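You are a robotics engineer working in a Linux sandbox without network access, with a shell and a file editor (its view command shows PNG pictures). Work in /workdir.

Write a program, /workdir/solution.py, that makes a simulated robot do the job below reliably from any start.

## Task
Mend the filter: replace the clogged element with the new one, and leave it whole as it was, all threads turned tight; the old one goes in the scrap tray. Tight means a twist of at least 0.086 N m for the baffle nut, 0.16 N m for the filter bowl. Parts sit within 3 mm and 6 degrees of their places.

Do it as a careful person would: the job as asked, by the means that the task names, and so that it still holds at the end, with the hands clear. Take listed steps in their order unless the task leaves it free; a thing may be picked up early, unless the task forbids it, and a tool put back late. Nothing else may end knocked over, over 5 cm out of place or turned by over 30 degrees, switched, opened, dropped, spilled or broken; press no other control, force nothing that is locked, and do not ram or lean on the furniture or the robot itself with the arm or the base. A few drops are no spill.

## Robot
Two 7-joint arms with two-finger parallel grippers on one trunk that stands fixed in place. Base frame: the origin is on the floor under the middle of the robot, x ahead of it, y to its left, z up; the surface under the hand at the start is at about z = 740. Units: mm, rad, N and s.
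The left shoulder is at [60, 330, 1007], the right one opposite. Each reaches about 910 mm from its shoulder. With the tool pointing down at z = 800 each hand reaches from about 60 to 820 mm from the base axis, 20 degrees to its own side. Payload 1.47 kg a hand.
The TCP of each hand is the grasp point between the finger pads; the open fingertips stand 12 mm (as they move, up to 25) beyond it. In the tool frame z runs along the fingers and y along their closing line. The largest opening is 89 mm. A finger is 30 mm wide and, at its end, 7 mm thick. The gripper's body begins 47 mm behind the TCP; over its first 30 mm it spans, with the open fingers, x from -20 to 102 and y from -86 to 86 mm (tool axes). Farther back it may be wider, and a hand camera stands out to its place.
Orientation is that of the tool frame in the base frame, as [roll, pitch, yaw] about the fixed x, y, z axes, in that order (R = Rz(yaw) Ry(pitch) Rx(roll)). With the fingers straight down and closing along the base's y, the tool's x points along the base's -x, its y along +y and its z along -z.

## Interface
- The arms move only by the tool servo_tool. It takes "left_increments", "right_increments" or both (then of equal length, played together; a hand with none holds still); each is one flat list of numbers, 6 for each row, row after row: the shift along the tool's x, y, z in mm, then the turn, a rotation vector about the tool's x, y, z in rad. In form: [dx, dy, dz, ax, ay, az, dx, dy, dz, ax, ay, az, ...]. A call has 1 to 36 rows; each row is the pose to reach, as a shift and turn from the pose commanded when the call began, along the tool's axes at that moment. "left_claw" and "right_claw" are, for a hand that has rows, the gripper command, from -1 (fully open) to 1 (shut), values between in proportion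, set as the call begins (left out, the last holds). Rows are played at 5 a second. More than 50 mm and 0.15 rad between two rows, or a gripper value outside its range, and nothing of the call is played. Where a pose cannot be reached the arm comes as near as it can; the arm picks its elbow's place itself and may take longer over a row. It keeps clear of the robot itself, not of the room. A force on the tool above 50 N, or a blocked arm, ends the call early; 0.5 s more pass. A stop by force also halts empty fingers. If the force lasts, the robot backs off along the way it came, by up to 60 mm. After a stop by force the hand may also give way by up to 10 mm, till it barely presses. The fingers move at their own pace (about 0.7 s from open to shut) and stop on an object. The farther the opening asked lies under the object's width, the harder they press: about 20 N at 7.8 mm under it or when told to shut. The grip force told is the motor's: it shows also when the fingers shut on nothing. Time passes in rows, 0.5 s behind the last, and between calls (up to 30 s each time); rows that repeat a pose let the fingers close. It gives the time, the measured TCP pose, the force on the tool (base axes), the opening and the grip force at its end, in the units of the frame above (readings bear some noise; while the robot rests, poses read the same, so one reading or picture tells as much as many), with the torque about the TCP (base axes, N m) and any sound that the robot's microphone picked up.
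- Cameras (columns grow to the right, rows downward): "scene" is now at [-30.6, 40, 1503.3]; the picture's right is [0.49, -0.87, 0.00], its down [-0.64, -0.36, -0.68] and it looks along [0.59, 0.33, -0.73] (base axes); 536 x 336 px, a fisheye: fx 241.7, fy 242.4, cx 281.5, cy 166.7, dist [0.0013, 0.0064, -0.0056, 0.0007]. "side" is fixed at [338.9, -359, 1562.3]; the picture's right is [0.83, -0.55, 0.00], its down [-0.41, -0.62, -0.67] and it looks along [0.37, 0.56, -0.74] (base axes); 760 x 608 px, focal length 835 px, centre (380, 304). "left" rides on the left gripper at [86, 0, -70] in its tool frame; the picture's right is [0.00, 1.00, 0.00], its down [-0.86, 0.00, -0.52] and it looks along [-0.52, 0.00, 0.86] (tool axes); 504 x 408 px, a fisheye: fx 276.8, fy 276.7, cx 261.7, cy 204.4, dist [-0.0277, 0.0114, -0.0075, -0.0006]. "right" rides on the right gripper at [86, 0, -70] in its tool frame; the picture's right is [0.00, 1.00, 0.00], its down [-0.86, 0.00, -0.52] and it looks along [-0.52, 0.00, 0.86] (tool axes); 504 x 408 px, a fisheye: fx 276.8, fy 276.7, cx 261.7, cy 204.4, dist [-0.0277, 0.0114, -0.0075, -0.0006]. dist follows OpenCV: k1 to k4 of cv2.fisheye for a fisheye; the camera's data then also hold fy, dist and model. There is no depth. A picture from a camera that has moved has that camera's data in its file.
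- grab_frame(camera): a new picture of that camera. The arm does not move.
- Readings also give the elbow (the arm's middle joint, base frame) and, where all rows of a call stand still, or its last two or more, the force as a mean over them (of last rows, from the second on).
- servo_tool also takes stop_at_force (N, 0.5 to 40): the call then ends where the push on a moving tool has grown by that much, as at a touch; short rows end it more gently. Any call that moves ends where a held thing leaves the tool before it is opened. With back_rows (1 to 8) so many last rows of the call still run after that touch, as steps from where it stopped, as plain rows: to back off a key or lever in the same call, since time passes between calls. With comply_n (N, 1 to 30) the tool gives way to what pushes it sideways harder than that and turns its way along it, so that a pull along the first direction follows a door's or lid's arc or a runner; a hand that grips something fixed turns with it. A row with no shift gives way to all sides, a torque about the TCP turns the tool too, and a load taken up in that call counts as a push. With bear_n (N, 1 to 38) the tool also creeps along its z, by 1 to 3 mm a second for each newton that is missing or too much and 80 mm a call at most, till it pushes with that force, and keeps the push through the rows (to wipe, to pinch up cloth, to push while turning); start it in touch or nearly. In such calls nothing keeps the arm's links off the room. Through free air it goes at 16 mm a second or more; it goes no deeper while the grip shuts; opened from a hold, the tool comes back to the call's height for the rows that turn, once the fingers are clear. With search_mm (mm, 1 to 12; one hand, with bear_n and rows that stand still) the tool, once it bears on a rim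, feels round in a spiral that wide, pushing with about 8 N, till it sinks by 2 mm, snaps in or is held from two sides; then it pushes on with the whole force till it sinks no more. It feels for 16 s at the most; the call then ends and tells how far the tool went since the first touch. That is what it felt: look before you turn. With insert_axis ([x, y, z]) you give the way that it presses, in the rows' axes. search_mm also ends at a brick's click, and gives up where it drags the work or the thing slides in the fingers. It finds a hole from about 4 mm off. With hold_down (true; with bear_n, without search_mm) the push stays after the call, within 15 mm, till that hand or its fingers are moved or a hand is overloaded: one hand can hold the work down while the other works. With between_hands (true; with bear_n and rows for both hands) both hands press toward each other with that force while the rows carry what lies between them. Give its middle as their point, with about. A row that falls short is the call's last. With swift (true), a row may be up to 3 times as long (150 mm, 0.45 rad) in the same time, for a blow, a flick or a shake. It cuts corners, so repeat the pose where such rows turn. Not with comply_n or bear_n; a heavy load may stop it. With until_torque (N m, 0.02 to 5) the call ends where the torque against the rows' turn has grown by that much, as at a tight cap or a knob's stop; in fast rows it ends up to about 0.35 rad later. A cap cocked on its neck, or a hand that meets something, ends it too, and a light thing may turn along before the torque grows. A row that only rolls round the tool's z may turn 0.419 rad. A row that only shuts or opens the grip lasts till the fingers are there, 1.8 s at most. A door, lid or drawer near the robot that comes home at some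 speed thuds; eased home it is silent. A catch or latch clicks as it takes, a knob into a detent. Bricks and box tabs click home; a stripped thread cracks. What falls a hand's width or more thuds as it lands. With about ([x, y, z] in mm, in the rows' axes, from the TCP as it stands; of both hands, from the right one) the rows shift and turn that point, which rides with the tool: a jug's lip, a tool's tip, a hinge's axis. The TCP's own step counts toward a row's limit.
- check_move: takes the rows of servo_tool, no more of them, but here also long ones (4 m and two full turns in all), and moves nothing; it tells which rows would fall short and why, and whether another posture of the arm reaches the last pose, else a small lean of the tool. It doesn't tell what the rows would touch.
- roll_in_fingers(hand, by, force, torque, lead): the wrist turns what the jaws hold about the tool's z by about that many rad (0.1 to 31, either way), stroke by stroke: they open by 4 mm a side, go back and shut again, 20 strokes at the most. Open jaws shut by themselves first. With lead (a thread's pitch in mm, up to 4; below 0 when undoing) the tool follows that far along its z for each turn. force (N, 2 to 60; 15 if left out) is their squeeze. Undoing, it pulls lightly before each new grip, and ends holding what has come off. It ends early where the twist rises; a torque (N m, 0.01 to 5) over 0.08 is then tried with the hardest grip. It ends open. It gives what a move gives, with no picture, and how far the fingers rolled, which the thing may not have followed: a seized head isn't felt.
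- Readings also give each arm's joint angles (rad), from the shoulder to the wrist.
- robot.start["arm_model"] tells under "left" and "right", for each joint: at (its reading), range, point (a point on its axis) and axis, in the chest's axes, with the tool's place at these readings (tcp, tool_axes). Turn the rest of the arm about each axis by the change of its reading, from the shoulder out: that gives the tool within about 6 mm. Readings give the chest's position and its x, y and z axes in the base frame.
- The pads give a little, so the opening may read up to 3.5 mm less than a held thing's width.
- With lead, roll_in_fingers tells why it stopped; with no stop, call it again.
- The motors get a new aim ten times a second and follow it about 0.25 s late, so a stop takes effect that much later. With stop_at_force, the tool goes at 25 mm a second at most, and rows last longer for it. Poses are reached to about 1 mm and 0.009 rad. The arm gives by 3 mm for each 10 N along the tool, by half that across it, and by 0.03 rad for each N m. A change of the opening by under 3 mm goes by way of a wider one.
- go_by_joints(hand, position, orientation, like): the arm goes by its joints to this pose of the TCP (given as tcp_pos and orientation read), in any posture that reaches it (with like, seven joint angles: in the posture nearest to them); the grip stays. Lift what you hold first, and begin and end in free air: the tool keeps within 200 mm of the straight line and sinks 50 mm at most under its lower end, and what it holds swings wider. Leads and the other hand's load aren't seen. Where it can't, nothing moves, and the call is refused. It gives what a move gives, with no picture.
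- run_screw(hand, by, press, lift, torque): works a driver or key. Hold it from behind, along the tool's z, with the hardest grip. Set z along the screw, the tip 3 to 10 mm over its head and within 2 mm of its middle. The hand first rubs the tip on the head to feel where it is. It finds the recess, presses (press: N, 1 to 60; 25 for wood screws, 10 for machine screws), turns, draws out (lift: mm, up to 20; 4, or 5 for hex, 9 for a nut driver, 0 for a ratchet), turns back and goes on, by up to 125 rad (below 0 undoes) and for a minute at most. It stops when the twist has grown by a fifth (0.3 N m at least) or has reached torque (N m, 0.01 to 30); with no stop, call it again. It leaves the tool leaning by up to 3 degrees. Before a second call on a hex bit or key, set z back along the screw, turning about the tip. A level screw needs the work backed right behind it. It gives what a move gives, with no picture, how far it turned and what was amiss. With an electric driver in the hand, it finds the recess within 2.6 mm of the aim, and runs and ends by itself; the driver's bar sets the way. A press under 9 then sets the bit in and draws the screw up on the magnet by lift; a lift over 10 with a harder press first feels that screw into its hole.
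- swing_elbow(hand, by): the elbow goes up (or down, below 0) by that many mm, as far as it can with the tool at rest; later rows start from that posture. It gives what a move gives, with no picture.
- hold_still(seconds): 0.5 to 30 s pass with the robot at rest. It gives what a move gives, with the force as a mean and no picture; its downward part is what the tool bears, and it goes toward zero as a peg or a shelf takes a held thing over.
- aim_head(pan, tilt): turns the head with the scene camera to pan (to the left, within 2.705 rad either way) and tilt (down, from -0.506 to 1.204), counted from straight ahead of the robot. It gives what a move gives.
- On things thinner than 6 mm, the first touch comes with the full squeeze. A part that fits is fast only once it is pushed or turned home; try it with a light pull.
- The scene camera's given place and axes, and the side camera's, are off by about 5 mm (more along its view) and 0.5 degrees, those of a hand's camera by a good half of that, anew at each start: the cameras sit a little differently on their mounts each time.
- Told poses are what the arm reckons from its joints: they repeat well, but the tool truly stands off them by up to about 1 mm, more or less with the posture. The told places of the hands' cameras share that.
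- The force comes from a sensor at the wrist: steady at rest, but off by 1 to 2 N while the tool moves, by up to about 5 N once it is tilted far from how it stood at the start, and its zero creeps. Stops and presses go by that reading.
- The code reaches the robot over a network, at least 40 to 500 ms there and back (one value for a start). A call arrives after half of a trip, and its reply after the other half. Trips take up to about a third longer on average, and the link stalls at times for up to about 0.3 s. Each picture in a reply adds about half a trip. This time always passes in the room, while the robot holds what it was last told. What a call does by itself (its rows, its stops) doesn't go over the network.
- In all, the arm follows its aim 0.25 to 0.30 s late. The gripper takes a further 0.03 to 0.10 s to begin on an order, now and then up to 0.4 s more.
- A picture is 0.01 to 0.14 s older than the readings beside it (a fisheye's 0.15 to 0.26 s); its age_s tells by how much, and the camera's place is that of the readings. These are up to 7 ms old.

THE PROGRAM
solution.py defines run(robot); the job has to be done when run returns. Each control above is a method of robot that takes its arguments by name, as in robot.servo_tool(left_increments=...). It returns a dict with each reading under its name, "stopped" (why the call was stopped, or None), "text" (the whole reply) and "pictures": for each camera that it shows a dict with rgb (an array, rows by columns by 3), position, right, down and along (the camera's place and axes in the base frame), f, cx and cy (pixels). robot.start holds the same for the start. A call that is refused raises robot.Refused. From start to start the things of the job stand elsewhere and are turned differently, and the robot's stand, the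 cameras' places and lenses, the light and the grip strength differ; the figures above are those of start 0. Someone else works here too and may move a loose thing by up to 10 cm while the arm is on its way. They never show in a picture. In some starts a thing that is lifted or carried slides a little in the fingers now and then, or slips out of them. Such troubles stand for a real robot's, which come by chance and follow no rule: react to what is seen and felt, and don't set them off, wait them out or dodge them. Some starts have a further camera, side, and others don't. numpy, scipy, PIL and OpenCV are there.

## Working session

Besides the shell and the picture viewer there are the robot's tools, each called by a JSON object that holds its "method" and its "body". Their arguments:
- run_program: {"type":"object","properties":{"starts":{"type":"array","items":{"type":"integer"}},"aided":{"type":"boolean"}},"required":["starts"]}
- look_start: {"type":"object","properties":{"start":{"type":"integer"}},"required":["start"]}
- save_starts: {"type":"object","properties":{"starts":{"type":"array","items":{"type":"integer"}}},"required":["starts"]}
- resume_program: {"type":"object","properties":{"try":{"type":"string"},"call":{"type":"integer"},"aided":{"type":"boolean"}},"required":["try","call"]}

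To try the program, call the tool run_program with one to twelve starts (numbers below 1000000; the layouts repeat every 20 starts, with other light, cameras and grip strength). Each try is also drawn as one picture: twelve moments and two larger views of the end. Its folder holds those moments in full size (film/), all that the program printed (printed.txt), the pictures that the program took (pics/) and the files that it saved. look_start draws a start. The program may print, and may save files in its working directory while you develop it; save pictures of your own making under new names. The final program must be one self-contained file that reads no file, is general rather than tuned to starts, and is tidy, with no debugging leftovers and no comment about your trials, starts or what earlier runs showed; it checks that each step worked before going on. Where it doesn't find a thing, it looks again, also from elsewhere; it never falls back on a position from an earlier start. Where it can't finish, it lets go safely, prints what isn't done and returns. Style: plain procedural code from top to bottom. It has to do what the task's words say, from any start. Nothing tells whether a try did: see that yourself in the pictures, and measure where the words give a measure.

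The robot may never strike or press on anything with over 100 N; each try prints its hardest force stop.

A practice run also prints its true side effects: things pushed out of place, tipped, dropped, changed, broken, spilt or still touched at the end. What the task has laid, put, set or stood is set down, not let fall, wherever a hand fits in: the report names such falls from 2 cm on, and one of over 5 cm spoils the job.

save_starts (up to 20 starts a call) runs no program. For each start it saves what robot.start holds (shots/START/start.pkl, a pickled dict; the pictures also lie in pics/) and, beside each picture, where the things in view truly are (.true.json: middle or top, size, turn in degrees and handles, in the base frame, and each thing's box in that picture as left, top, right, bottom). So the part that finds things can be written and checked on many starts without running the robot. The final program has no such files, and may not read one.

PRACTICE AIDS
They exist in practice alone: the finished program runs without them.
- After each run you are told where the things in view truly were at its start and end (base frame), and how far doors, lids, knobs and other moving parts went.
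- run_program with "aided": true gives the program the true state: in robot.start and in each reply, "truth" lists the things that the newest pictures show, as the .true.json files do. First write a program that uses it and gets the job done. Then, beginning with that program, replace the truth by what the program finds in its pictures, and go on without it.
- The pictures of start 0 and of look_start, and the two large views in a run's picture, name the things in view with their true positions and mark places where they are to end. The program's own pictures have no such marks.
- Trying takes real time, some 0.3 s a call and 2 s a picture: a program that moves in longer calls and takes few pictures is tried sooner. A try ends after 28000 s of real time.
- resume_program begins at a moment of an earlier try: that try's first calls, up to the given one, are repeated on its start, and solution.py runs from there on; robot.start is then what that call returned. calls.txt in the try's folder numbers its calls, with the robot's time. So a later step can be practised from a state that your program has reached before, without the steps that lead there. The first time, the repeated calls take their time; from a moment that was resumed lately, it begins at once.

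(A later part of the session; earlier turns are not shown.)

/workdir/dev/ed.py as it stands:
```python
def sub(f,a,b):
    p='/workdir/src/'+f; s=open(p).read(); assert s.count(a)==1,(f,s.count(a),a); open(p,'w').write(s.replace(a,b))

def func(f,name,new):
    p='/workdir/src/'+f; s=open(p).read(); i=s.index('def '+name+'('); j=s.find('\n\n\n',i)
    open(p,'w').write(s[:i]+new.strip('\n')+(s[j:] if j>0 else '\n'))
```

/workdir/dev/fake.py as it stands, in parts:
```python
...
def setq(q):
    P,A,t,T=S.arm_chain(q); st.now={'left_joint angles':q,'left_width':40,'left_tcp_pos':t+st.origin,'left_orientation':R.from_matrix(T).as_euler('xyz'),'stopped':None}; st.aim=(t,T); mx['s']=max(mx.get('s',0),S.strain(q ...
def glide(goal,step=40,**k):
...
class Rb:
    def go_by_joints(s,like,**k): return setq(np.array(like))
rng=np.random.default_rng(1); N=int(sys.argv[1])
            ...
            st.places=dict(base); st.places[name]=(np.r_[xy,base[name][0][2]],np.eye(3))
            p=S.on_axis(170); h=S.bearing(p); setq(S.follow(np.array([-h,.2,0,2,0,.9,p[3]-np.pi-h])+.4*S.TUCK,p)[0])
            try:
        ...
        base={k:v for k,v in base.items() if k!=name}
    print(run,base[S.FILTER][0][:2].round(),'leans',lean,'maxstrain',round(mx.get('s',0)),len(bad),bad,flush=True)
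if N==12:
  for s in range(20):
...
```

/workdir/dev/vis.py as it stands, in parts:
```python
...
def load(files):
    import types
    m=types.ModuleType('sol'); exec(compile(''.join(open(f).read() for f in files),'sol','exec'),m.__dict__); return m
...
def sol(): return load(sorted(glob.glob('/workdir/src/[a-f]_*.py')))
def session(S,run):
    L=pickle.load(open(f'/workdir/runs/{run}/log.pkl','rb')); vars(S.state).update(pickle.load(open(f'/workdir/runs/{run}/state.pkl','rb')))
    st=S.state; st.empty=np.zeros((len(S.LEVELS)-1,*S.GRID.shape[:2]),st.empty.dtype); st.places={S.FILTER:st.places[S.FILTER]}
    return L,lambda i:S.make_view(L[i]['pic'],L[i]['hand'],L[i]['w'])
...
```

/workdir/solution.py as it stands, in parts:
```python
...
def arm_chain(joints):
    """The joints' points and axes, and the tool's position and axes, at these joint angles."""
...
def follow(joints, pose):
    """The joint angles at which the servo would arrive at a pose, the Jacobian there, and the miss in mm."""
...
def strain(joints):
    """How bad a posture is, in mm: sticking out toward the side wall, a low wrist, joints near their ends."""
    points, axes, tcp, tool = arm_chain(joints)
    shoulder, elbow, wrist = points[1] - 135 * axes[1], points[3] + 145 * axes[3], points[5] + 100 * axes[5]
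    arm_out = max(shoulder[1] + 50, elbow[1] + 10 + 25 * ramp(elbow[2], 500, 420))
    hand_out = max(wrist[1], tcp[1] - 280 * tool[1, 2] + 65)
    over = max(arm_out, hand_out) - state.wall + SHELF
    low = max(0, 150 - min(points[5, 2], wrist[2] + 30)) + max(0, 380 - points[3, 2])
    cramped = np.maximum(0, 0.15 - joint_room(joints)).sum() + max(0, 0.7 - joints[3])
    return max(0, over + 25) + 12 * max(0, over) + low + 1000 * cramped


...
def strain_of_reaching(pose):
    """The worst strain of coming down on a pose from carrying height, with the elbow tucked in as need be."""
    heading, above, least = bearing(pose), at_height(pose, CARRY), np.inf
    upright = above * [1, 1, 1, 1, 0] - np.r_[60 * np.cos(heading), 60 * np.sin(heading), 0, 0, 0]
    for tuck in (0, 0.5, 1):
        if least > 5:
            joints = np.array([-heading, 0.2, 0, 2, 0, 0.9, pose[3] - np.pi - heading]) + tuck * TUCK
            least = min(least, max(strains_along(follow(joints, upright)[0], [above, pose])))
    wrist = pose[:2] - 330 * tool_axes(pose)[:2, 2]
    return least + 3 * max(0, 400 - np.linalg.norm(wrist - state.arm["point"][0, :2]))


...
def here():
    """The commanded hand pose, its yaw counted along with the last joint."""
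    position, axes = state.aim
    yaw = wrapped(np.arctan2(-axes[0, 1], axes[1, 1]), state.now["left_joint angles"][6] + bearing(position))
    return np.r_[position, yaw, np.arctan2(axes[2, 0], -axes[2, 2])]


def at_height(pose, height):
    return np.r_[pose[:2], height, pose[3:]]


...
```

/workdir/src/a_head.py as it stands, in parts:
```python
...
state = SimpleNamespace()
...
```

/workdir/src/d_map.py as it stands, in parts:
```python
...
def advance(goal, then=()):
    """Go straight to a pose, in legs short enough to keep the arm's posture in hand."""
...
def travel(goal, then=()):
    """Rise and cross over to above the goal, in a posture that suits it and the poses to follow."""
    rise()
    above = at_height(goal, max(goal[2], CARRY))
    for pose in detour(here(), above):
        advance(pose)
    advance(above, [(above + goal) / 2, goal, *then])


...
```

{"method": "run_program", "body": {"starts": [42,57,69,72,75,77,63,70,73,62], "aided": true}}

```text
start 42: the program ran to its end; ended at 578 s after 304 calls; force stops 0; side effects: none; picture: runs/024_start42/film.png
truly, at the start (base frame, mm): new element middle [640.0, -1.0, 757.0], turned 135.0 degrees; baffle nut middle [548.0, -10.0, 827.0], turned -90.0 degrees; filter bowl middle [548.0, -10.0, 828.0], turned -90.0 degrees; clogged element middle [548.0, -10.0, 801.0], turned -90.0 degrees; scrap tray top [623.0, 165.0, 744.0], turned -77.0 degrees; ejector plate middle [393.0, -223.0, 772.0], turned -90.0 degrees; core plate middle [508.0, -213.0, 749.0], turned -90.0 degrees; spares tray middle [478.0, 150.0, 746.0], turned -90.0 degrees; scrap tray middle [623.0, 165.0, 755.0], turned -77.0 degrees
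truly, at the end (base frame, mm): new element middle [548.0, -10.0, 801.0], turned 27.0 degrees; baffle nut middle [548.0, -10.0, 827.0], turned 18.0 degrees; filter bowl middle [548.0, -10.0, 828.0], turned 137.0 degrees; clogged element middle [622.0, 164.0, 761.0], turned -14.0 degrees; scrap tray top [623.0, 165.0, 744.0], turned -77.0 degrees; spares tray middle [478.0, 150.0, 746.0], turned -90.0 degrees; scrap tray middle [623.0, 165.0, 755.0], turned -77.0 degrees; core plate middle [508.0, -213.0, 749.0], turned -90.0 degrees; cavity plate middle [623.0, -213.0, 751.0], turned -90.0 degrees; ejector plate middle [393.0, -223.0, 772.0], turned -90.0 degrees; leaflet middle [877.0, 56.0, 873.0], turned -81.0 degrees; spacer block middle [393.0, -623.0, 757.0], turned -90.0 degrees
['The filter is mended.'] calls 304 pics 21 {'out': 443, 'F': 6, 'dq': 0.23} -0.19 0.3 -0.2 0.43 0.53 M0.21 -0.1 M0.27 0.2

start 57: the program ran to its end; ended at 631 s after 312 calls; force stops 0; side effects: none; picture: runs/024_start57/film.png
truly, at the start (base frame, mm): new element middle [553.0, 117.0, 757.0], turned 93.0 degrees; baffle nut middle [648.0, 90.0, 827.0], turned -90.0 degrees; filter bowl middle [648.0, 90.0, 828.0], turned -90.0 degrees; clogged element middle [648.0, 90.0, 801.0], turned -90.0 degrees; scrap tray top [726.0, 236.0, 744.0], turned -102.0 degrees; ejector plate middle [493.0, -123.0, 772.0], turned -90.0 degrees; core plate middle [608.0, -113.0, 749.0], turned -90.0 degrees
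truly, at the end (base frame, mm): new element middle [648.0, 90.0, 801.0], turned 26.0 degrees; baffle nut middle [648.0, 90.0, 827.0], turned 16.0 degrees; filter bowl middle [648.0, 90.0, 828.0], turned 148.0 degrees; clogged element middle [726.0, 236.0, 761.0], turned -53.0 degrees; scrap tray top [726.0, 236.0, 744.0], turned -102.0 degrees; scrap tray middle [726.0, 236.0, 755.0], turned -102.0 degrees; spares tray middle [578.0, 250.0, 746.0], turned -90.0 degrees; core plate middle [608.0, -113.0, 749.0], turned -90.0 degrees; cavity plate middle [723.0, -113.0, 751.0], turned -90.0 degrees; leaflet middle [948.0, 170.0, 873.0], turned -91.0 degrees; ejector plate middle [493.0, -123.0, 772.0], turned -90.0 degrees; spacer block middle [493.0, -523.0, 757.0], turned -90.0 degrees; spacer block middle [493.0, -593.0, 757.0], turned -90.0 degrees
['The filter is mended.'] calls 312 pics 21 {'out': 395, 'F': 5, 'dq': 0.11} -0.99 -0.1 -0.4 0.53 0.43 M0.19 -0.1 M0.26 -0.1

start 69: the program ran to its end; ended at 666 s after 352 calls; force stops 0; side effects: none; picture: runs/024_start69/film.png
truly, at the start (base frame, mm): new element middle [389.0, -23.0, 757.0], turned 113.0 degrees; baffle nut middle [498.0, -10.0, 827.0], turned -90.0 degrees; filter bowl middle [498.0, -10.0, 828.0], turned -90.0 degrees; clogged element middle [498.0, -10.0, 801.0], turned -90.0 degrees; scrap tray top [608.0, 129.0, 744.0], turned -106.0 degrees; ejector plate middle [343.0, -223.0, 772.0], turned -90.0 degrees; core plate middle [458.0, -213.0, 749.0], turned -90.0 degrees; spares tray middle [428.0, 150.0, 746.0], turned -90.0 degrees; scrap tray middle [608.0, 129.0, 755.0], turned -106.0 degrees; cavity plate middle [573.0, -213.0, 751.0], turned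 -90.0 degrees
truly, at the end (base frame, mm): new element middle [497.0, -10.0, 801.0], turned 65.0 degrees; baffle nut middle [498.0, -10.0, 827.0], turned 19.0 degrees; filter bowl middle [498.0, -10.0, 828.0], turned 134.0 degrees; clogged element middle [609.0, 127.0, 761.0], turned -38.0 degrees; scrap tray top [608.0, 129.0, 744.0], turned -106.0 degrees; scrap tray middle [608.0, 129.0, 755.0], turned -106.0 degrees; spares tray middle [428.0, 150.0, 746.0], turned -90.0 degrees; core plate middle [458.0, -213.0, 749.0], turned -90.0 degrees; cavity plate middle [573.0, -213.0, 751.0], turned -90.0 degrees; ejector plate middle [343.0, -223.0, 772.0], turned -90.0 degrees; leaflet middle [823.0, 85.0, 873.0], turned -98.0 degrees; spacer block middle [343.0, -623.0, 757.0], turned -90.0 degrees
['The filter is mended.'] calls 352 pics 27 {'out': 435, 'F': 8, 'dq': 0.13} -0.09 0.0 -0.3 0.53 0.43 moved(baffle ) lean-0.15 M0.18 -0.3 M0.28 0.2

start 72: the program ran to its end; ended at 673 s after 310 calls; force stops 0; side effects: none; picture: runs/024_start72/film.png
truly, at the start (base frame, mm): new element middle [575.0, 368.0, 757.0], turned -15.0 degrees; baffle nut middle [648.0, 90.0, 827.0], turned -90.0 degrees; filter bowl middle [648.0, 90.0, 828.0], turned -90.0 degrees; clogged element middle [648.0, 90.0, 801.0], turned -90.0 degrees; scrap tray top [718.0, 258.0, 744.0], turned -101.0 degrees; spares tray middle [578.0, 250.0, 746.0], turned -90.0 degrees; spacer block middle [493.0, -523.0, 757.0], turned -90.0 degrees; spacer block middle [493.0, -593.0, 757.0], turned -90.0 degrees
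truly, at the end (base frame, mm): new element middle [648.0, 90.0, 801.0], turned -53.0 degrees; baffle nut middle [648.0, 90.0, 827.0], turned 9.0 degrees; filter bowl middle [648.0, 90.0, 828.0], turned 144.0 degrees; clogged element middle [718.0, 257.0, 761.0], turned -52.0 degrees; scrap tray top [718.0, 258.0, 744.0], turned -101.0 degrees; spares tray middle [578.0, 250.0, 746.0], turned -90.0 degrees; scrap tray middle [718.0, 258.0, 755.0], turned -101.0 degrees; core plate middle [608.0, -113.0, 749.0], turned -90.0 degrees; cavity plate middle [723.0, -113.0, 751.0], turned -90.0 degrees; ejector plate middle [493.0, -123.0, 772.0], turned -90.0 degrees; leaflet middle [967.0, 214.0, 873.0], turned -109.0 degrees; spacer block middle [493.0, -523.0, 757.0], turned -90.0 degrees; spacer block middle [493.0, -593.0, 757.0], turned -90.0 degrees
['The filter is mended.'] calls 310 pics 21 {'out': 440, 'F': 6, 'dq': 0.12} 0.01 0.1 -0.4 0.33 0.13 M0.20 -0.4 M0.25 0.0

start 75: the program ran to its end; ended at 663 s after 368 calls; force stops 0; side effects: none; picture: runs/024_start75/film.png
truly, at the start (base frame, mm): new element middle [356.0, 351.0, 757.0], turned 63.0 degrees; baffle nut middle [448.0, 90.0, 827.0], turned -90.0 degrees; filter bowl middle [448.0, 90.0, 828.0], turned -90.0 degrees; clogged element middle [448.0, 90.0, 801.0], turned -90.0 degrees; scrap tray top [501.0, 281.0, 744.0], turned -94.0 degrees; cavity plate middle [523.0, -113.0, 751.0], turned -90.0 degrees; core plate middle [408.0, -113.0, 749.0], turned -90.0 degrees; ejector plate middle [293.0, -123.0, 772.0], turned -90.0 degrees; spares tray middle [378.0, 250.0, 746.0], turned -90.0 degrees; scrap tray middle [501.0, 281.0, 755.0], turned -94.0 degrees
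truly, at the end (base frame, mm): new element middle [448.0, 89.0, 801.0], turned -65.0 degrees; baffle nut middle [448.0, 90.0, 827.0], turned 86.0 degrees; filter bowl middle [448.0, 90.0, 828.0], turned 135.0 degrees; clogged element middle [500.0, 280.0, 761.0], turned -42.0 degrees; scrap tray top [501.0, 281.0, 744.0], turned -94.0 degrees; spares tray middle [378.0, 250.0, 746.0], turned -90.0 degrees; scrap tray middle [501.0, 281.0, 755.0], turned -94.0 degrees; core plate middle [408.0, -113.0, 749.0], turned -90.0 degrees; cavity plate middle [523.0, -113.0, 751.0], turned -90.0 degrees; ejector plate middle [293.0, -123.0, 772.0], turned -90.0 degrees; spacer block middle [293.0, -523.0, 757.0], turned -90.0 degrees; leaflet middle [757.0, 247.0, 873.0], turned -79.0 degrees; spacer block middle [293.0, -593.0, 757.0], turned -90.0 degrees; pin holder middle [508.0, -583.0, 754.0], turned -90.0 degrees
['The filter is mended.'] calls 368 pics 32 {'out': 433, 'F': 7, 'dq': 0.12} -0.19 0.2 -0.1 0.23 lean-0.30 0.43 moved(baffle ) moved(baffle ) lean0.20 M0.18 -0.2 M0.25 -0.1

start 77: the program ran to its end; ended at 632 s after 315 calls; force stops 0; side effects: none; picture: runs/024_start77/film.png
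truly, at the start (base frame, mm): new element middle [553.0, 117.0, 757.0], turned 93.0 degrees; baffle nut middle [648.0, 90.0, 827.0], turned -90.0 degrees; filter bowl middle [648.0, 90.0, 828.0], turned -90.0 degrees; clogged element middle [648.0, 90.0, 801.0], turned -90.0 degrees; scrap tray top [726.0, 236.0, 744.0], turned -102.0 degrees; spares tray middle [578.0, 250.0, 746.0], turned -90.0 degrees; ejector plate middle [493.0, -123.0, 772.0], turned -90.0 degrees; scrap tray middle [726.0, 236.0, 755.0], turned -102.0 degrees; core plate middle [608.0, -113.0, 749.0], turned -90.0 degrees
truly, at the end (base frame, mm): new element middle [648.0, 90.0, 801.0], turned 112.0 degrees; baffle nut middle [648.0, 90.0, 827.0], turned 21.0 degrees; filter bowl middle [648.0, 90.0, 828.0], turned 126.0 degrees; clogged element middle [726.0, 237.0, 761.0], turned -54.0 degrees; scrap tray top [726.0, 236.0, 744.0], turned -102.0 degrees; scrap tray middle [726.0, 236.0, 755.0], turned -102.0 degrees; spares tray middle [578.0, 250.0, 746.0], turned -90.0 degrees; core plate middle [608.0, -113.0, 749.0], turned -90.0 degrees; cavity plate middle [723.0, -113.0, 751.0], turned -90.0 degrees; leaflet middle [948.0, 170.0, 873.0], turned -91.0 degrees; ejector plate middle [493.0, -123.0, 772.0], turned -90.0 degrees; spacer block middle [493.0, -523.0, 757.0], turned -90.0 degrees; spacer block middle [493.0, -593.0, 757.0], turned -90.0 degrees
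['The filter is mended.'] calls 315 pics 21 {'out': 397, 'F': 10, 'dq': 0.11} 0.51 -0.1 -0.3 0.53 0.53 M0.16 -0.3 M0.28 0.0

start 63: the program ran to its end; ended at 619 s after 302 calls; force stops 0; side effects: none; picture: runs/024_start63/film.png
truly, at the start (base frame, mm): new element middle [446.0, -36.0, 757.0], turned -135.0 degrees; baffle nut middle [548.0, -10.0, 827.0], turned -90.0 degrees; filter bowl middle [548.0, -10.0, 828.0], turned -90.0 degrees; clogged element middle [548.0, -10.0, 801.0], turned -90.0 degrees; scrap tray top [609.0, 180.0, 744.0], turned -82.0 degrees; ejector plate middle [393.0, -223.0, 772.0], turned -90.0 degrees; core plate middle [508.0, -213.0, 749.0], turned -90.0 degrees; spares tray middle [478.0, 150.0, 746.0], turned -90.0 degrees; scrap tray middle [609.0, 180.0, 755.0], turned -82.0 degrees; cavity plate middle [623.0, -213.0, 751.0], turned -90.0 degrees
truly, at the end (base frame, mm): new element middle [548.0, -10.0, 801.0], turned -172.0 degrees; baffle nut middle [548.0, -10.0, 827.0], turned 33.0 degrees; filter bowl middle [548.0, -10.0, 828.0], turned 111.0 degrees; clogged element middle [609.0, 178.0, 761.0], turned -25.0 degrees; scrap tray top [609.0, 180.0, 744.0], turned -82.0 degrees; spares tray middle [478.0, 150.0, 746.0], turned -90.0 degrees; scrap tray middle [609.0, 180.0, 755.0], turned -82.0 degrees; leaflet middle [805.0, 95.0, 873.0], turned -90.0 degrees; core plate middle [508.0, -213.0, 749.0], turned -90.0 degrees; cavity plate middle [623.0, -213.0, 751.0], turned -90.0 degrees; ejector plate middle [393.0, -223.0, 772.0], turned -90.0 degrees; spacer block middle [393.0, -623.0, 757.0], turned -90.0 degrees
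['The filter is mended.'] calls 302 pics 21 {'out': 455, 'F': 7, 'dq': 0.23} -0.09 0.0 -0.4 0.43 0.23 M0.21 -0.4 M0.29 -0.1

start 70: the program ran to its end; ended at 598 s after 304 calls; force stops 0; side effects: none; picture: runs/024_start70/film.png
truly, at the start (base frame, mm): new element middle [437.0, 163.0, 757.0], turned 56.0 degrees; baffle nut middle [498.0, 90.0, 827.0], turned -90.0 degrees; filter bowl middle [498.0, 90.0, 828.0], turned -90.0 degrees; clogged element middle [498.0, 90.0, 801.0], turned -90.0 degrees; scrap tray top [613.0, 197.0, 744.0], turned -110.0 degrees; core plate middle [458.0, -113.0, 749.0], turned -90.0 degrees; ejector plate middle [343.0, -123.0, 772.0], turned -90.0 degrees; cavity plate middle [573.0, -113.0, 751.0], turned -90.0 degrees; spares tray middle [428.0, 250.0, 746.0], turned -90.0 degrees; scrap tray middle [613.0, 197.0, 755.0], turned -110.0 degrees
truly, at the end (base frame, mm): new element middle [497.0, 90.0, 801.0], turned 6.0 degrees; baffle nut middle [498.0, 90.0, 827.0], turned 28.0 degrees; filter bowl middle [498.0, 90.0, 828.0], turned 146.0 degrees; clogged element middle [613.0, 197.0, 761.0], turned -52.0 degrees; scrap tray top [613.0, 197.0, 744.0], turned -110.0 degrees; scrap tray middle [613.0, 197.0, 755.0], turned -110.0 degrees; spares tray middle [428.0, 250.0, 746.0], turned -90.0 degrees; core plate middle [458.0, -113.0, 749.0], turned -90.0 degrees; cavity plate middle [573.0, -113.0, 751.0], turned -90.0 degrees; ejector plate middle [343.0, -123.0, 772.0], turned -90.0 degrees; spacer block middle [343.0, -523.0, 757.0], turned -90.0 degrees; spacer block middle [343.0, -593.0, 757.0], turned -90.0 degrees; leaflet middle [808.0, 316.0, 873.0], turned -92.0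 degrees
['The filter is mended.'] calls 304 pics 21 {'out': 360, 'F': 7, 'dq': 0.1} -0.19 0.1 0.2 0.53 0.53 M0.17 -0.2 M0.27 0.4

start 73: the program ran to its end; ended at 332 s after 189 calls; force stops 0; side effects: none; picture: runs/024_start73/film.png
truly, at the start (base frame, mm): new element middle [484.0, 364.0, 757.0], turned -124.0 degrees; baffle nut middle [448.0, 40.0, 827.0], turned -90.0 degrees; filter bowl middle [448.0, 40.0, 828.0], turned -90.0 degrees; clogged element middle [448.0, 40.0, 801.0], turned -90.0 degrees; scrap tray top [510.0, 253.0, 744.0], turned -69.0 degrees; spares tray middle [378.0, 200.0, 746.0], turned -90.0 degrees; scrap tray middle [510.0, 253.0, 755.0], turned -69.0 degrees; core plate middle [408.0, -163.0, 749.0], turned -90.0 degrees; ejector plate middle [293.0, -173.0, 772.0], turned -90.0 degrees; cavity plate middle [523.0, -163.0, 751.0], turned -90.0 degrees
truly, at the end (base frame, mm): new element middle [481.0, 358.0, 757.0], turned -124.0 degrees; baffle nut middle [331.0, -19.0, 749.0], turned -143.0 degrees; filter bowl middle [560.0, 39.0, 784.0], turned -47.0 degrees; clogged element middle [510.0, 253.0, 761.0], turned -40.0 degrees; scrap tray top [510.0, 253.0, 744.0], turned -69.0 degrees; scrap tray middle [510.0, 253.0, 755.0], turned -69.0 degrees; spares tray middle [378.0, 200.0, 746.0], turned -90.0 degrees; leaflet middle [747.0, 165.0, 873.0], turned -76.0 degrees; ejector plate middle [293.0, -173.0, 772.0], turned -90.0 degrees; core plate middle [408.0, -163.0, 749.0], turned -90.0 degrees; spacer block middle [293.0, -573.0, 757.0], turned -90.0 degrees; cavity plate middle [523.0, -163.0, 751.0], turned -90.0 degrees; spacer block middle [293.0, -643.0, 757.0], turned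 -90.0 degrees
['Stopped: stopped in row 11 (left hand): the arm was blocked (forearm on something outside); the commanded pose is now the measured one. Not done: inst', 'The hand could not be taken clear: stopped in row 6 (left hand): the arm was blocked (forearm on something outside); the commanded pose is now the mea'] calls 189 pics 17 {'out': 554, 'F': 6, 'dq': 0.11} -0.29 -0.2 -0.2 0.43 the left forearm leant on something, up  the left forearm leant on something, up

start 62: the program ran to its end; ended at 634 s after 310 calls; force stops 0; side effects: none; picture: runs/024_start62/film.png
truly, at the start (base frame, mm): new element middle [640.0, -1.0, 757.0], turned 135.0 degrees; baffle nut middle [548.0, -10.0, 827.0], turned -90.0 degrees; filter bowl middle [548.0, -10.0, 828.0], turned -90.0 degrees; clogged element middle [548.0, -10.0, 801.0], turned -90.0 degrees; scrap tray top [623.0, 165.0, 744.0], turned -77.0 degrees; ejector plate middle [393.0, -223.0, 772.0], turned -90.0 degrees; core plate middle [508.0, -213.0, 749.0], turned -90.0 degrees; spares tray middle [478.0, 150.0, 746.0], turned -90.0 degrees; cavity plate middle [623.0, -213.0, 751.0], turned -90.0 degrees; scrap tray middle [623.0, 165.0, 755.0], turned -77.0 degrees
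truly, at the end (base frame, mm): new element middle [549.0, -10.0, 801.0], turned 107.0 degrees; baffle nut middle [548.0, -10.0, 827.0], turned 38.0 degrees; filter bowl middle [548.0, -10.0, 828.0], turned 135.0 degrees; clogged element middle [623.0, 164.0, 761.0], turned -106.0 degrees; scrap tray top [623.0, 165.0, 744.0], turned -77.0 degrees; spares tray middle [478.0, 150.0, 746.0], turned -90.0 degrees; scrap tray middle [623.0, 165.0, 755.0], turned -77.0 degrees; core plate middle [508.0, -213.0, 749.0], turned -90.0 degrees; cavity plate middle [623.0, -213.0, 751.0], turned -90.0 degrees; ejector plate middle [393.0, -223.0, 772.0], turned -90.0 degrees; leaflet middle [877.0, 56.0, 873.0], turned -81.0 degrees; spacer block middle [393.0, -623.0, 757.0], turned -90.0 degrees
['The filter is mended.'] calls 310 pics 23 {'out': 449, 'F': 6, 'dq': 0.11} -0.29 0.0 -0.3 0.33 0.33 moved(baffle ) M0.17 -0.1 M0.28 0.0
```

```bash
cd /workdir; tail -32 runs/024_start73/log.txt | cut -c1-250; python3 - <<'E'
import pickle,glob,numpy as np
for r in sorted(glob.glob('runs/02[24]_*'))+sorted(glob.glob('runs/01[2-7]_*')):
    try: s=pickle.load(open(r+'/state.pkl','rb'))
    except Exception: continue
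    if 'filter' in s['places']:
        c=s['places']['filter'][0]; print(r[5:],int(s['wall']-c[1]),int(s['front']-c[0]),end=' | ')
E
```

```text
  > pick_up new element
   > plan_grip new element [0]
   < plan_grip [484.44, 365.11, 39.0, 1.38, 0.0] 
   > travel [484.44, 365.11, 39.0, 1.38, 0.0]
    #175 go_by {'like': '[7]'} t 306.1 [509.9, 252.0, 169.49] y1.33 F [0.0, 0.2, -0.2] M 0.0 w 38.9 q [ 1.6  0.2 -1.8] [333, 424, 349]  
    #176 servo {'left_incr': '[24]'} t 307.5 [484.3, 365.4, 170.29] y1.38 F [-0.2, 0.0, -0.2] M 0.0 w 38.9 q [ 1.8  0.2 -2.1] [358, 433, 438]  
   #177 servo {'left_incr': '[6]', 'left_claw': 0.1} t 308.8 [484.0, 365.7, 170.69] y1.38 F [-0.5, -0.1, 0.0] M 0.0 w 40.0 q [ 1.8  0.2 -2.1] [358, 432, 437]  
   > still_there new element
    #178 PIC 15 [('new', [484, 364, 757], 0), ('baf', [331, -19, 749], 0), ('fil', [560, 39, 784], 0), ('clo', [510, 253, 761], 0), ('scr', [510, 253, 755], 0)]
   < still_there True 
   #179 servo {'left_incr': '[30]'} t 311.0 [484.9, 364.6, 84.69] y1.38 F [0.2, 0.3, 0.4] M 0.0 w 40.0 q [ 1.9 -0.3 -1.6] [369, 570, 476]  
   > still_there new element
    #180 PIC 16 [('new', [484, 364, 757], 0), ('baf', [331, -19, 749], 0), ('fil', [560, 39, 784], 0), ('clo', [510, 253, 761], 0), ('scr', [510, 253, 755], 0)]
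   < still_there True 
   #181 servo {'left_incr': '[6]'} t 312.3 [483.8, 364.9, 79.29] y1.38 F [-0.2, 0.1, -0.3] M 0.0 w 40.0 q [ 1.9 -0.3 -1.5] [370, 573, 478]  
   #182 servo {'left_incr': '[84]', 'stop_at_f': 3} t 315.7 [483.9, 366.0, 39.49] y1.39 F [-0.1, 0.3, -0.3] M -0.01 w 40.0 q [ 2.  -0.4 -1.4] [389, 595, 485]  
   > close_on new element
    #183 servo {'left_incr': '[6]', 'left_claw': 1.0} t 316.9 [483.9, 366.0, 39.59] y1.39 F [-0.1, 0.5, -0.1] M -0.01 w 24.9 q [ 2.  -0.4 -1.4] [389, 595, 485]  
   < close_on True 
   #184 servo {'left_incr': '[66]'} t 320.4 [481.5, 360.2, 148.09] y1.37 F [-0.2, 0.2, -0.2] M 0.0 w 24.9 q [ 1.2 -0.2 -1.7] [281, 541, 463] IN [ 1  0 23] 1 row 11 (left hand): the arm was blocked (forearm on something ou
     X ['the left forearm leant on something, up to 60 N']
Stopped: stopped in row 11 (left hand): the arm was blocked (forearm on something outside); the commanded pose is now the measured one. Not done: install the new element, install the baffle nut, install the filter bowl
> withdraw
 > feel_down [481.5, 360.2, 30.0, 1.37, -0.01] 5
  #185 servo {'left_incr': '[162]', 'stop_at_f': 3} t 326.4 [481.3, 359.8, 41.39] y1.37 F [-0.7, 0.5, -0.6] M 0.0 w 24.9 q [ 0.9  0.4 -2.2] [251, 414, 415] IN [ 2  0 22] 0 
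  #186 servo {'left_incr': '[90]', 'stop_at_f': 2.5} t 327.7 [480.8, 360.1, 39.49] y1.37 F [-0.2, 0.0, -0.2] M 0.0 w 24.9 q [ 0.9  0.4 -2.2] [250, 414, 414] IN [ 2 -1 22] 0 row 4 (left hand): the force on the tool changed by as much as w
  #187 servo {'left_incr': '[78]', 'stop_at_f': 2.5} t 328.8 [480.9, 360.1, 39.49] y1.37 F [-0.5, 0.1, 0.0] M 0.0 w 24.9 q [ 0.9  0.4 -2.2] [250, 414, 415] IN [ 2  0 22] 0 row 2 (left hand): the force on the tool changed by as much as w
 < feel_down 9.49 
 #188 servo {'left_incr': '[6]', 'left_claw': 0.13} t 329.8 [480.9, 360.0, 39.39] y1.37 F [-0.2, 0.1, -0.1] M -0.01 w 38.9 q [ 0.9  0.4 -2.2] [250, 414, 415]  
 #189 servo {'left_incr': '[36]'} t 331.6 [481.7, 358.0, 152.79] y1.36 F [0.0, -0.3, -0.4] M -0.01 w 38.9 q [ 1.2 -0.2 -1.7] [281, 549, 462]  row 6 (left hand): the arm was blocked (forearm on something out
   X ['the left forearm leant on something, up to 48 N']
The hand could not be taken clear: stopped in row 6 (left hand): the arm was blocked (forearm on something outside); the commanded pose is now the measured one.
022_start36 549 -239 | 022_start41 545 -239 | 022_start44 542 -239 | 022_start48 544 -238 | 022_start51 549 -240 | 022_start53 544 -239 | 022_start54 548 -237 | 022_start55 545 -239 | 022_start58 545 -240 | 022_start59 547 -240 | 024_start42 545 -239 | 024_start57 546 -239 | 024_start62 545 -236 | 024_start63 545 -240 | 024_start69 545 -234 | 024_start70 549 -238 | 024_start72 546 -239 | 024_start73 547 -239 | 024_start75 546 -236 | 024_start77 549 -239 | 012_start21 546 -239 | 012_start22 546 -239 | 012_start23 546 -236 | 012_start32 545 -240 | 012_start35 545 -240 | 012_start37 545 -239 | 013_start12 549 -239 | 013_start21 546 -239 | 013_start24 543 -239 | 013_start38 549 -236 | 013_start39 544 -239 | 013_start8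 547 -237 | 015_start12 549 -239 | 015_start31 545 -239 | 015_start34 546 -241 | 015_start8 547 -237 | 017_start25 548 -236 | 017_start27 545 -238 | 017_start29 545 -241 | 017_start34 546 -237 | 
```

```bash
cd /workdir; cat > dev/t_sing.py <<'E'
import sys; sys.path.insert(0,'dev')
from vis import *
S=sol(); st=S.state; L,V=session(S,'024_start73')
def out(q):
    P,A,t,T=S.arm_chain(q); return [int((P[1]-135*A[1])[1]),int((P[3]+145*A[3])[1]+25),int((P[5]+100*A[5])[1])]
p=np.array([484.0,365.7,170.7,1.38,0])
for q2 in(.16,.18,.2,.22,.25,.3,.4,.5):
    q=S.follow(np.array([1.8,q2,-1.8,2.1,.2,1.1,-2.1]),p)[0]; print(q,out(q),round(S.strain(q)))
    for n in(1,2,5,20):
        r=q
        for z in np.linspace(170.7,84.7,n+1)[1:]: r=S.follow(r,S.at_height(p,z))[0]
        a=r
        for z in np.linspace(84.7,39,n+1)[1:]: r=S.follow(r,S.at_height(p,z))[0]
        print('    ',n,a[:3],out(a),r[:3],out(r))
E
python3 dev/t_sing.py; cat dev/res.py
```

```text
[ 1.78  0.24 -1.91  2.29  0.28  0.95 -2.06] [357, 432, 438] 0
     1 [ 1.88 -0.24 -1.96] [370, 565, 477] [ 2.05 -0.38 -2.17] [392, 591, 484]
     2 [ 1.85 -0.25 -1.94] [367, 569, 478] [ 2.04 -0.39 -2.15] [390, 594, 485]
     5 [ 1.86 -0.25 -1.95] [368, 568, 477] [ 2.04 -0.39 -2.16] [391, 593, 484]
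     20 [ 1.86 -0.25 -1.95] [368, 568, 477] [ 2.04 -0.39 -2.16] [391, 593, 484]
[ 1.79  0.24 -1.91  2.29  0.27  0.95 -2.06] [358, 434, 439] 0
     1 [ 1.86 -0.24 -1.95] [369, 567, 477] [ 2.04 -0.38 -2.16] [391, 592, 484]
     2 [ 1.85 -0.25 -1.94] [367, 569, 478] [ 2.04 -0.39 -2.16] [390, 593, 485]
     5 [ 1.85 -0.26 -1.93] [366, 571, 478] [ 2.03 -0.39 -2.15] [390, 595, 485]
     20 [ 1.86 -0.25 -1.95] [368, 568, 477] [ 2.04 -0.39 -2.16] [391, 593, 485]
[ 1.79  0.23 -1.92  2.29  0.27  0.95 -2.06] [359, 435, 439] 0
     1 [ 1.87 -0.24 -1.96] [369, 566, 477] [ 2.05 -0.38 -2.17] [392, 592, 484]
     2 [ 1.86 -0.25 -1.95] [369, 567, 477] [ 2.04 -0.38 -2.16] [391, 592, 484]
     5 [ 1.85 -0.26 -1.93] [366, 570, 478] [ 2.03 -0.39 -2.15] [390, 594, 485]
     20 [ 1.86 -0.25 -1.95] [368, 568, 477] [ 2.04 -0.39 -2.16] [391, 593, 485]
[ 1.79  0.23 -1.92  2.29  0.27  0.95 -2.06] [359, 435, 439] 0
     1 [ 1.87 -0.24 -1.96] [370, 566, 477] [ 2.05 -0.38 -2.17] [392, 592, 484]
     2 [ 1.87 -0.24 -1.95] [369, 567, 477] [ 2.05 -0.38 -2.16] [391, 592, 484]
     5 [ 1.85 -0.25 -1.94] [367, 570, 478] [ 2.04 -0.39 -2.15] [390, 594, 485]
     20 [ 1.86 -0.25 -1.95] [368, 568, 477] [ 2.04 -0.39 -2.16] [391, 593, 485]
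[ 1.79  0.23 -1.91  2.29  0.27  0.95 -2.06] [359, 434, 439] 0
     1 [ 1.87 -0.24 -1.95] [369, 567, 477] [ 2.05 -0.38 -2.16] [391, 592, 484]
     2 [ 1.86 -0.25 -1.95] [368, 568, 477] [ 2.04 -0.39 -2.16] [391, 593, 485]
     5 [ 1.84 -0.26 -1.93] [366, 571, 478] [ 2.03 -0.39 -2.15] [390, 595, 485]
     20 [ 1.86 -0.25 -1.95] [368, 568, 477] [ 2.04 -0.39 -2.16] [391, 593, 485]
[ 1.78  0.24 -1.9   2.29  0.28  0.95 -2.06] [357, 432, 438] 0
     1 [ 1.88 -0.23 -1.97] [371, 564, 476] [ 2.05 -0.38 -2.17] [392, 591, 484]
     2 [ 1.86 -0.25 -1.95] [368, 567, 477] [ 2.04 -0.38 -2.16] [391, 593, 484]
     5 [ 1.86 -0.25 -1.95] [368, 568, 477] [ 2.04 -0.39 -2.16] [391, 593, 484]
     20 [ 1.87 -0.24 -1.95] [369, 567, 477] [ 2.05 -0.38 -2.16] [391, 592, 484]
[ 1.75  0.26 -1.88  2.29  0.31  0.96 -2.08] [353, 425, 436] 0
     1 [ 1.14  0.27 -1.22] [273, 429, 431] [ 0.94  0.39 -1.  ] [250, 405, 416]
     2 [ 1.13  0.26 -1.21] [272, 432, 432] [ 0.94  0.39 -0.99] [250, 406, 416]
     5 [ 1.12  0.25 -1.2 ] [270, 435, 433] [ 0.93  0.39 -0.99] [249, 408, 416]
     20 [ 1.12  0.26 -1.21] [271, 433, 432] [ 0.94  0.39 -0.99] [250, 406, 416]
[ 1.72  0.29 -1.86  2.29  0.34  0.97 -2.11] [349, 417, 434] 0
     1 [ 1.13  0.26 -1.21] [272, 431, 431] [ 0.94  0.39 -0.99] [250, 406, 416]
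     2 [ 1.12  0.25 -1.2 ] [270, 435, 433] [ 0.93  0.39 -0.98] [249, 408, 417]
     5 [ 1.13  0.26 -1.21] [271, 433, 432] [ 0.94  0.39 -0.99] [250, 406, 416]
     20 [ 1.15  0.28 -1.23] [275, 426, 430] [ 0.96  0.4  -1.01] [252, 401, 414]

# resume support: RES=(run, picture index whose places apply, [steps])
def _run(robot):
    L=_pk.load(open('/workdir/runs/%s/log.pkl'%RES[0],'rb')); vars(state).update(_pk.load(open('/workdir/runs/%s/state.pkl'%RES[0],'rb')))
    e=[e for e in L if int(e['tag'])<=RES[1]][-1]
    vars(state).update(robot=robot,now=robot.start,held=None,places=e['places']); state.aim=measured(); state.lost_at=here()[:2]
    try: RES[2](); print('The end')
    except (Stuck,Mishap) as x: print('Stopped',x)
```

```bash
cd /workdir; cat > dev/t_sing.py <<'E'
import sys; sys.path.insert(0,'dev')
from vis import *
S=sol(); st=S.state; L,V=session(S,'024_start73')
def out(q):
    P,A,t,T=S.arm_chain(q); return [int((P[1]-135*A[1])[1]),int((P[3]+145*A[3])[1]+25),int((P[5]+100*A[5])[1])]
p=np.array([484.0,365.7,170.7,1.38,0])
q,J,_=S.follow(np.array([1.8,.2,-1.8,2.1,.2,1.1,-2.1]),p); way=np.linalg.svd(J)[2][-1]; way*=np.sign(way[1])
for i in range(12):
    r=q; tr=[]
    for z in np.linspace(170.7,39,60)[1:]:
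        r,J,_=S.follow(r,S.at_height(p,z)); tr.append([np.hypot(r[1],np.cos(r[2])),np.linalg.svd(J)[1][-1]*10,z])
    tr=np.array(tr); print(q[:3],out(q),round(S.strain(q)),'->',r[:3],out(r),tr[tr[:,0].argmin()],tr[::9,0])
    q,J,_=S.follow(q+.07*way,p); f=np.linalg.svd(J)[2][-1]; way=f*np.sign(f@way)
t=time.time()
for i in range(100): S.follow(r,S.at_height(p,55)); S.strain(r)
print((time.time()-t)*10,'ms')
E
python3 dev/t_sing.py
```

```text
[ 1.79  0.23 -1.92] [359, 435, 439] 0 -> [ 2.04 -0.38 -2.16] [391, 593, 484] [  0.11   0.15 126.06] [0.4  0.3  0.14 0.28 0.42 0.54 0.63]
[ 1.75  0.26 -1.88] [354, 426, 436] 0 -> [ 0.94  0.39 -0.99] [250, 406, 416] [  0.1    0.2  126.06] [0.39 0.29 0.12 0.28 0.42 0.53 0.63]
[ 1.72  0.29 -1.85] [349, 417, 433] 0 -> [ 0.97  0.41 -1.02] [253, 400, 414] [  0.18   0.35 126.06] [0.39 0.3  0.19 0.27 0.41 0.52 0.62]
[ 1.68  0.32 -1.83] [345, 407, 431] 0 -> [ 0.99  0.43 -1.04] [255, 394, 411] [  0.24   0.46 123.82] [0.4  0.32 0.24 0.29 0.41 0.52 0.62]
[ 1.66  0.35 -1.81] [341, 395, 427] 0 -> [ 1.02  0.45 -1.07] [258, 386, 409] [  0.29   0.56 123.82] [0.42 0.35 0.29 0.33 0.42 0.52 0.62]
[ 1.63  0.39 -1.79] [338, 384, 424] 0 -> [ 1.04  0.47 -1.09] [261, 378, 406] [  0.34   0.65 123.82] [0.44 0.38 0.34 0.36 0.43 0.52 0.62]
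[ 1.61  0.42 -1.78] [334, 372, 420] 0 -> [ 1.07  0.5  -1.12] [265, 368, 403] [  0.39   0.73 123.82] [0.47 0.42 0.39 0.4  0.46 0.54 0.62]
[ 1.59  0.46 -1.77] [332, 360, 417] 0 -> [ 1.09  0.53 -1.15] [268, 358, 400] [  0.43   0.81 121.59] [0.5  0.46 0.44 0.44 0.49 0.55 0.63]
[ 1.57  0.5  -1.76] [329, 347, 413] 0 -> [ 1.12  0.56 -1.18] [271, 347, 396] [  0.48   0.9  121.59] [0.53 0.5  0.48 0.49 0.52 0.57 0.64]
[ 1.55  0.54 -1.76] [327, 334, 410] 0 -> [ 1.14  0.59 -1.2 ] [273, 335, 393] [  0.52   0.98 119.36] [0.57 0.54 0.53 0.53 0.56 0.6  0.66]
[ 1.54  0.58 -1.75] [325, 321, 406] 0 -> [ 1.16  0.63 -1.23] [276, 323, 390] [  0.57   1.06 119.36] [0.61 0.59 0.57 0.57 0.59 0.63 0.69]
[ 1.52  0.63 -1.75] [323, 308, 403] 0 -> [ 1.18  0.67 -1.26] [279, 309, 387] [  0.62   1.13 119.36] [0.65 0.63 0.62 0.62 0.64 0.67 0.72]
1.110696792602539 ms
```

```bash
cd /workdir
python3 - <<'E'
import sys; sys.path.insert(0,'dev')
from ed import *
sub('b_arm.py','''    """How bad a posture is, in mm: sticking out toward the side wall, a low wrist, joints near their ends."""''','''    """How bad a posture is, in mm.

    It counts sticking out toward the side wall, a low wrist, joints near their ends, and an upright
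    upper arm, from where the servo may flip the elbow outward.
    """''')
sub('b_arm.py','''+ low + 1000 * cramped''','''+ low + 1000 * cramped + 800 * max(0, 0.38 - joints[1])''')
sub('b_arm.py','''for tuck in (0, 0.5, 1):''','''for tuck in (0, 0.5, 1, 1.3):''')
sub('b_arm.py','''[above, pose])))''','''np.linspace(above, pose, 3))))''')
sub('d_map.py','''advance(above, [(above + goal) / 2, goal, *then])''','''advance(above, [*np.linspace(above, goal, 6)[1:], *then])''')
s=open('dev/fake.py').read()
s=s.replace("mx['s']=max(mx.get('s',0),S.strain(q));","mx['s']=max(mx.get('s',0),S.strain(q)); mx['q']=min(mx.get('q',9),q[1]); mx['Q']=max(mx.get('Q',0),q[1]); mx['e']=min(mx.get('e',999),P[3][1]);")
s=s.replace("goal,7)","goal,16)").replace("return setq(np.array(like))","q=np.array(like); p=S.here(); return setq(S.follow(q+rng.uniform(-.15,.15)*np.linalg.svd(S.follow(q,p)[1])[2][-1],p)[0])")
s=s.replace("round(mx.get('s',0)),len(bad)","round(mx.get('s',0)),'q2 %.2f %.2f elb %d'%(mx['q'],mx['Q'],mx['e']),len(bad)").replace(".4*S.TUCK","1*S.TUCK")
s=s[:s.index('if N==12')]
open('dev/fake.py','w').write(s)
E
nproc; for g in "022_start41 022_start55" "022_start54 022_start48" "022_start53 024_start72" "022_start36 024_start69" "022_start51 024_start70"; do (OMP_NUM_THREADS=1 timeout 560 python3 dev/fake.py 10 $g &) ; done | cat
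```

```text
2
022_start36 [448.  91.] leans 4 maxstrain 69 q2 0.29 1.20 elb 55 0 []
022_start54 [598.  -9.] leans 11 maxstrain 37 q2 0.38 1.31 elb 44 0 []
022_start51 [648.  91.] leans 11 maxstrain 40 q2 0.43 1.15 elb 54 0 []
022_start53 [448.  39.] leans 11 maxstrain 46 q2 0.37 1.29 elb 61 2 [('new', [452, 436], 'arm '), ('new', [460.0, 420.0, 39.0, 1.9, 0.0], 155)]
022_start41 [548.  -9.] leans 11 maxstrain 19 q2 0.05 1.67 elb 34 3 [('new', [377.7, 8.0, 40.9, 5.1, 0.2], 181), ('fil', [373.4, 8.1, 53.2, 0.1, 0.2], 264), ('fil', [380, 16], 'arm ')]
024_start72 [648.  90.] leans 0 maxstrain 17 q2 0.43 1.21 elb 52 0 []
024_start70 [498.  91.] leans 5 maxstrain 6 q2 0.46 1.15 elb 61 0 []
022_start48 [498.  39.] leans 6 maxstrain 105 q2 0.25 1.23 elb 59 0 []
024_start69 [499. -10.] leans 11 maxstrain 94 q2 0.08 1.81 elb 32 5 [('new', [347.5, 48.2, 41.9, 5.1, 0.4], 209), ('new', [387.9, 17.5, 41.6, 1.5, -0.3], 188), ('new', [344.2, 15.0, 41.6, 2.3, -0.3], 207), ('new', [300.3, -48.9, 41.6, 2.3, -0.3], 243), ('new', [392.1, 37.5, 41.6, 1.6, -0.3], 202)]
022_start55 [448.  91.] leans 13 maxstrain 20 q2 0.40 1.26 elb 56 0 []
```

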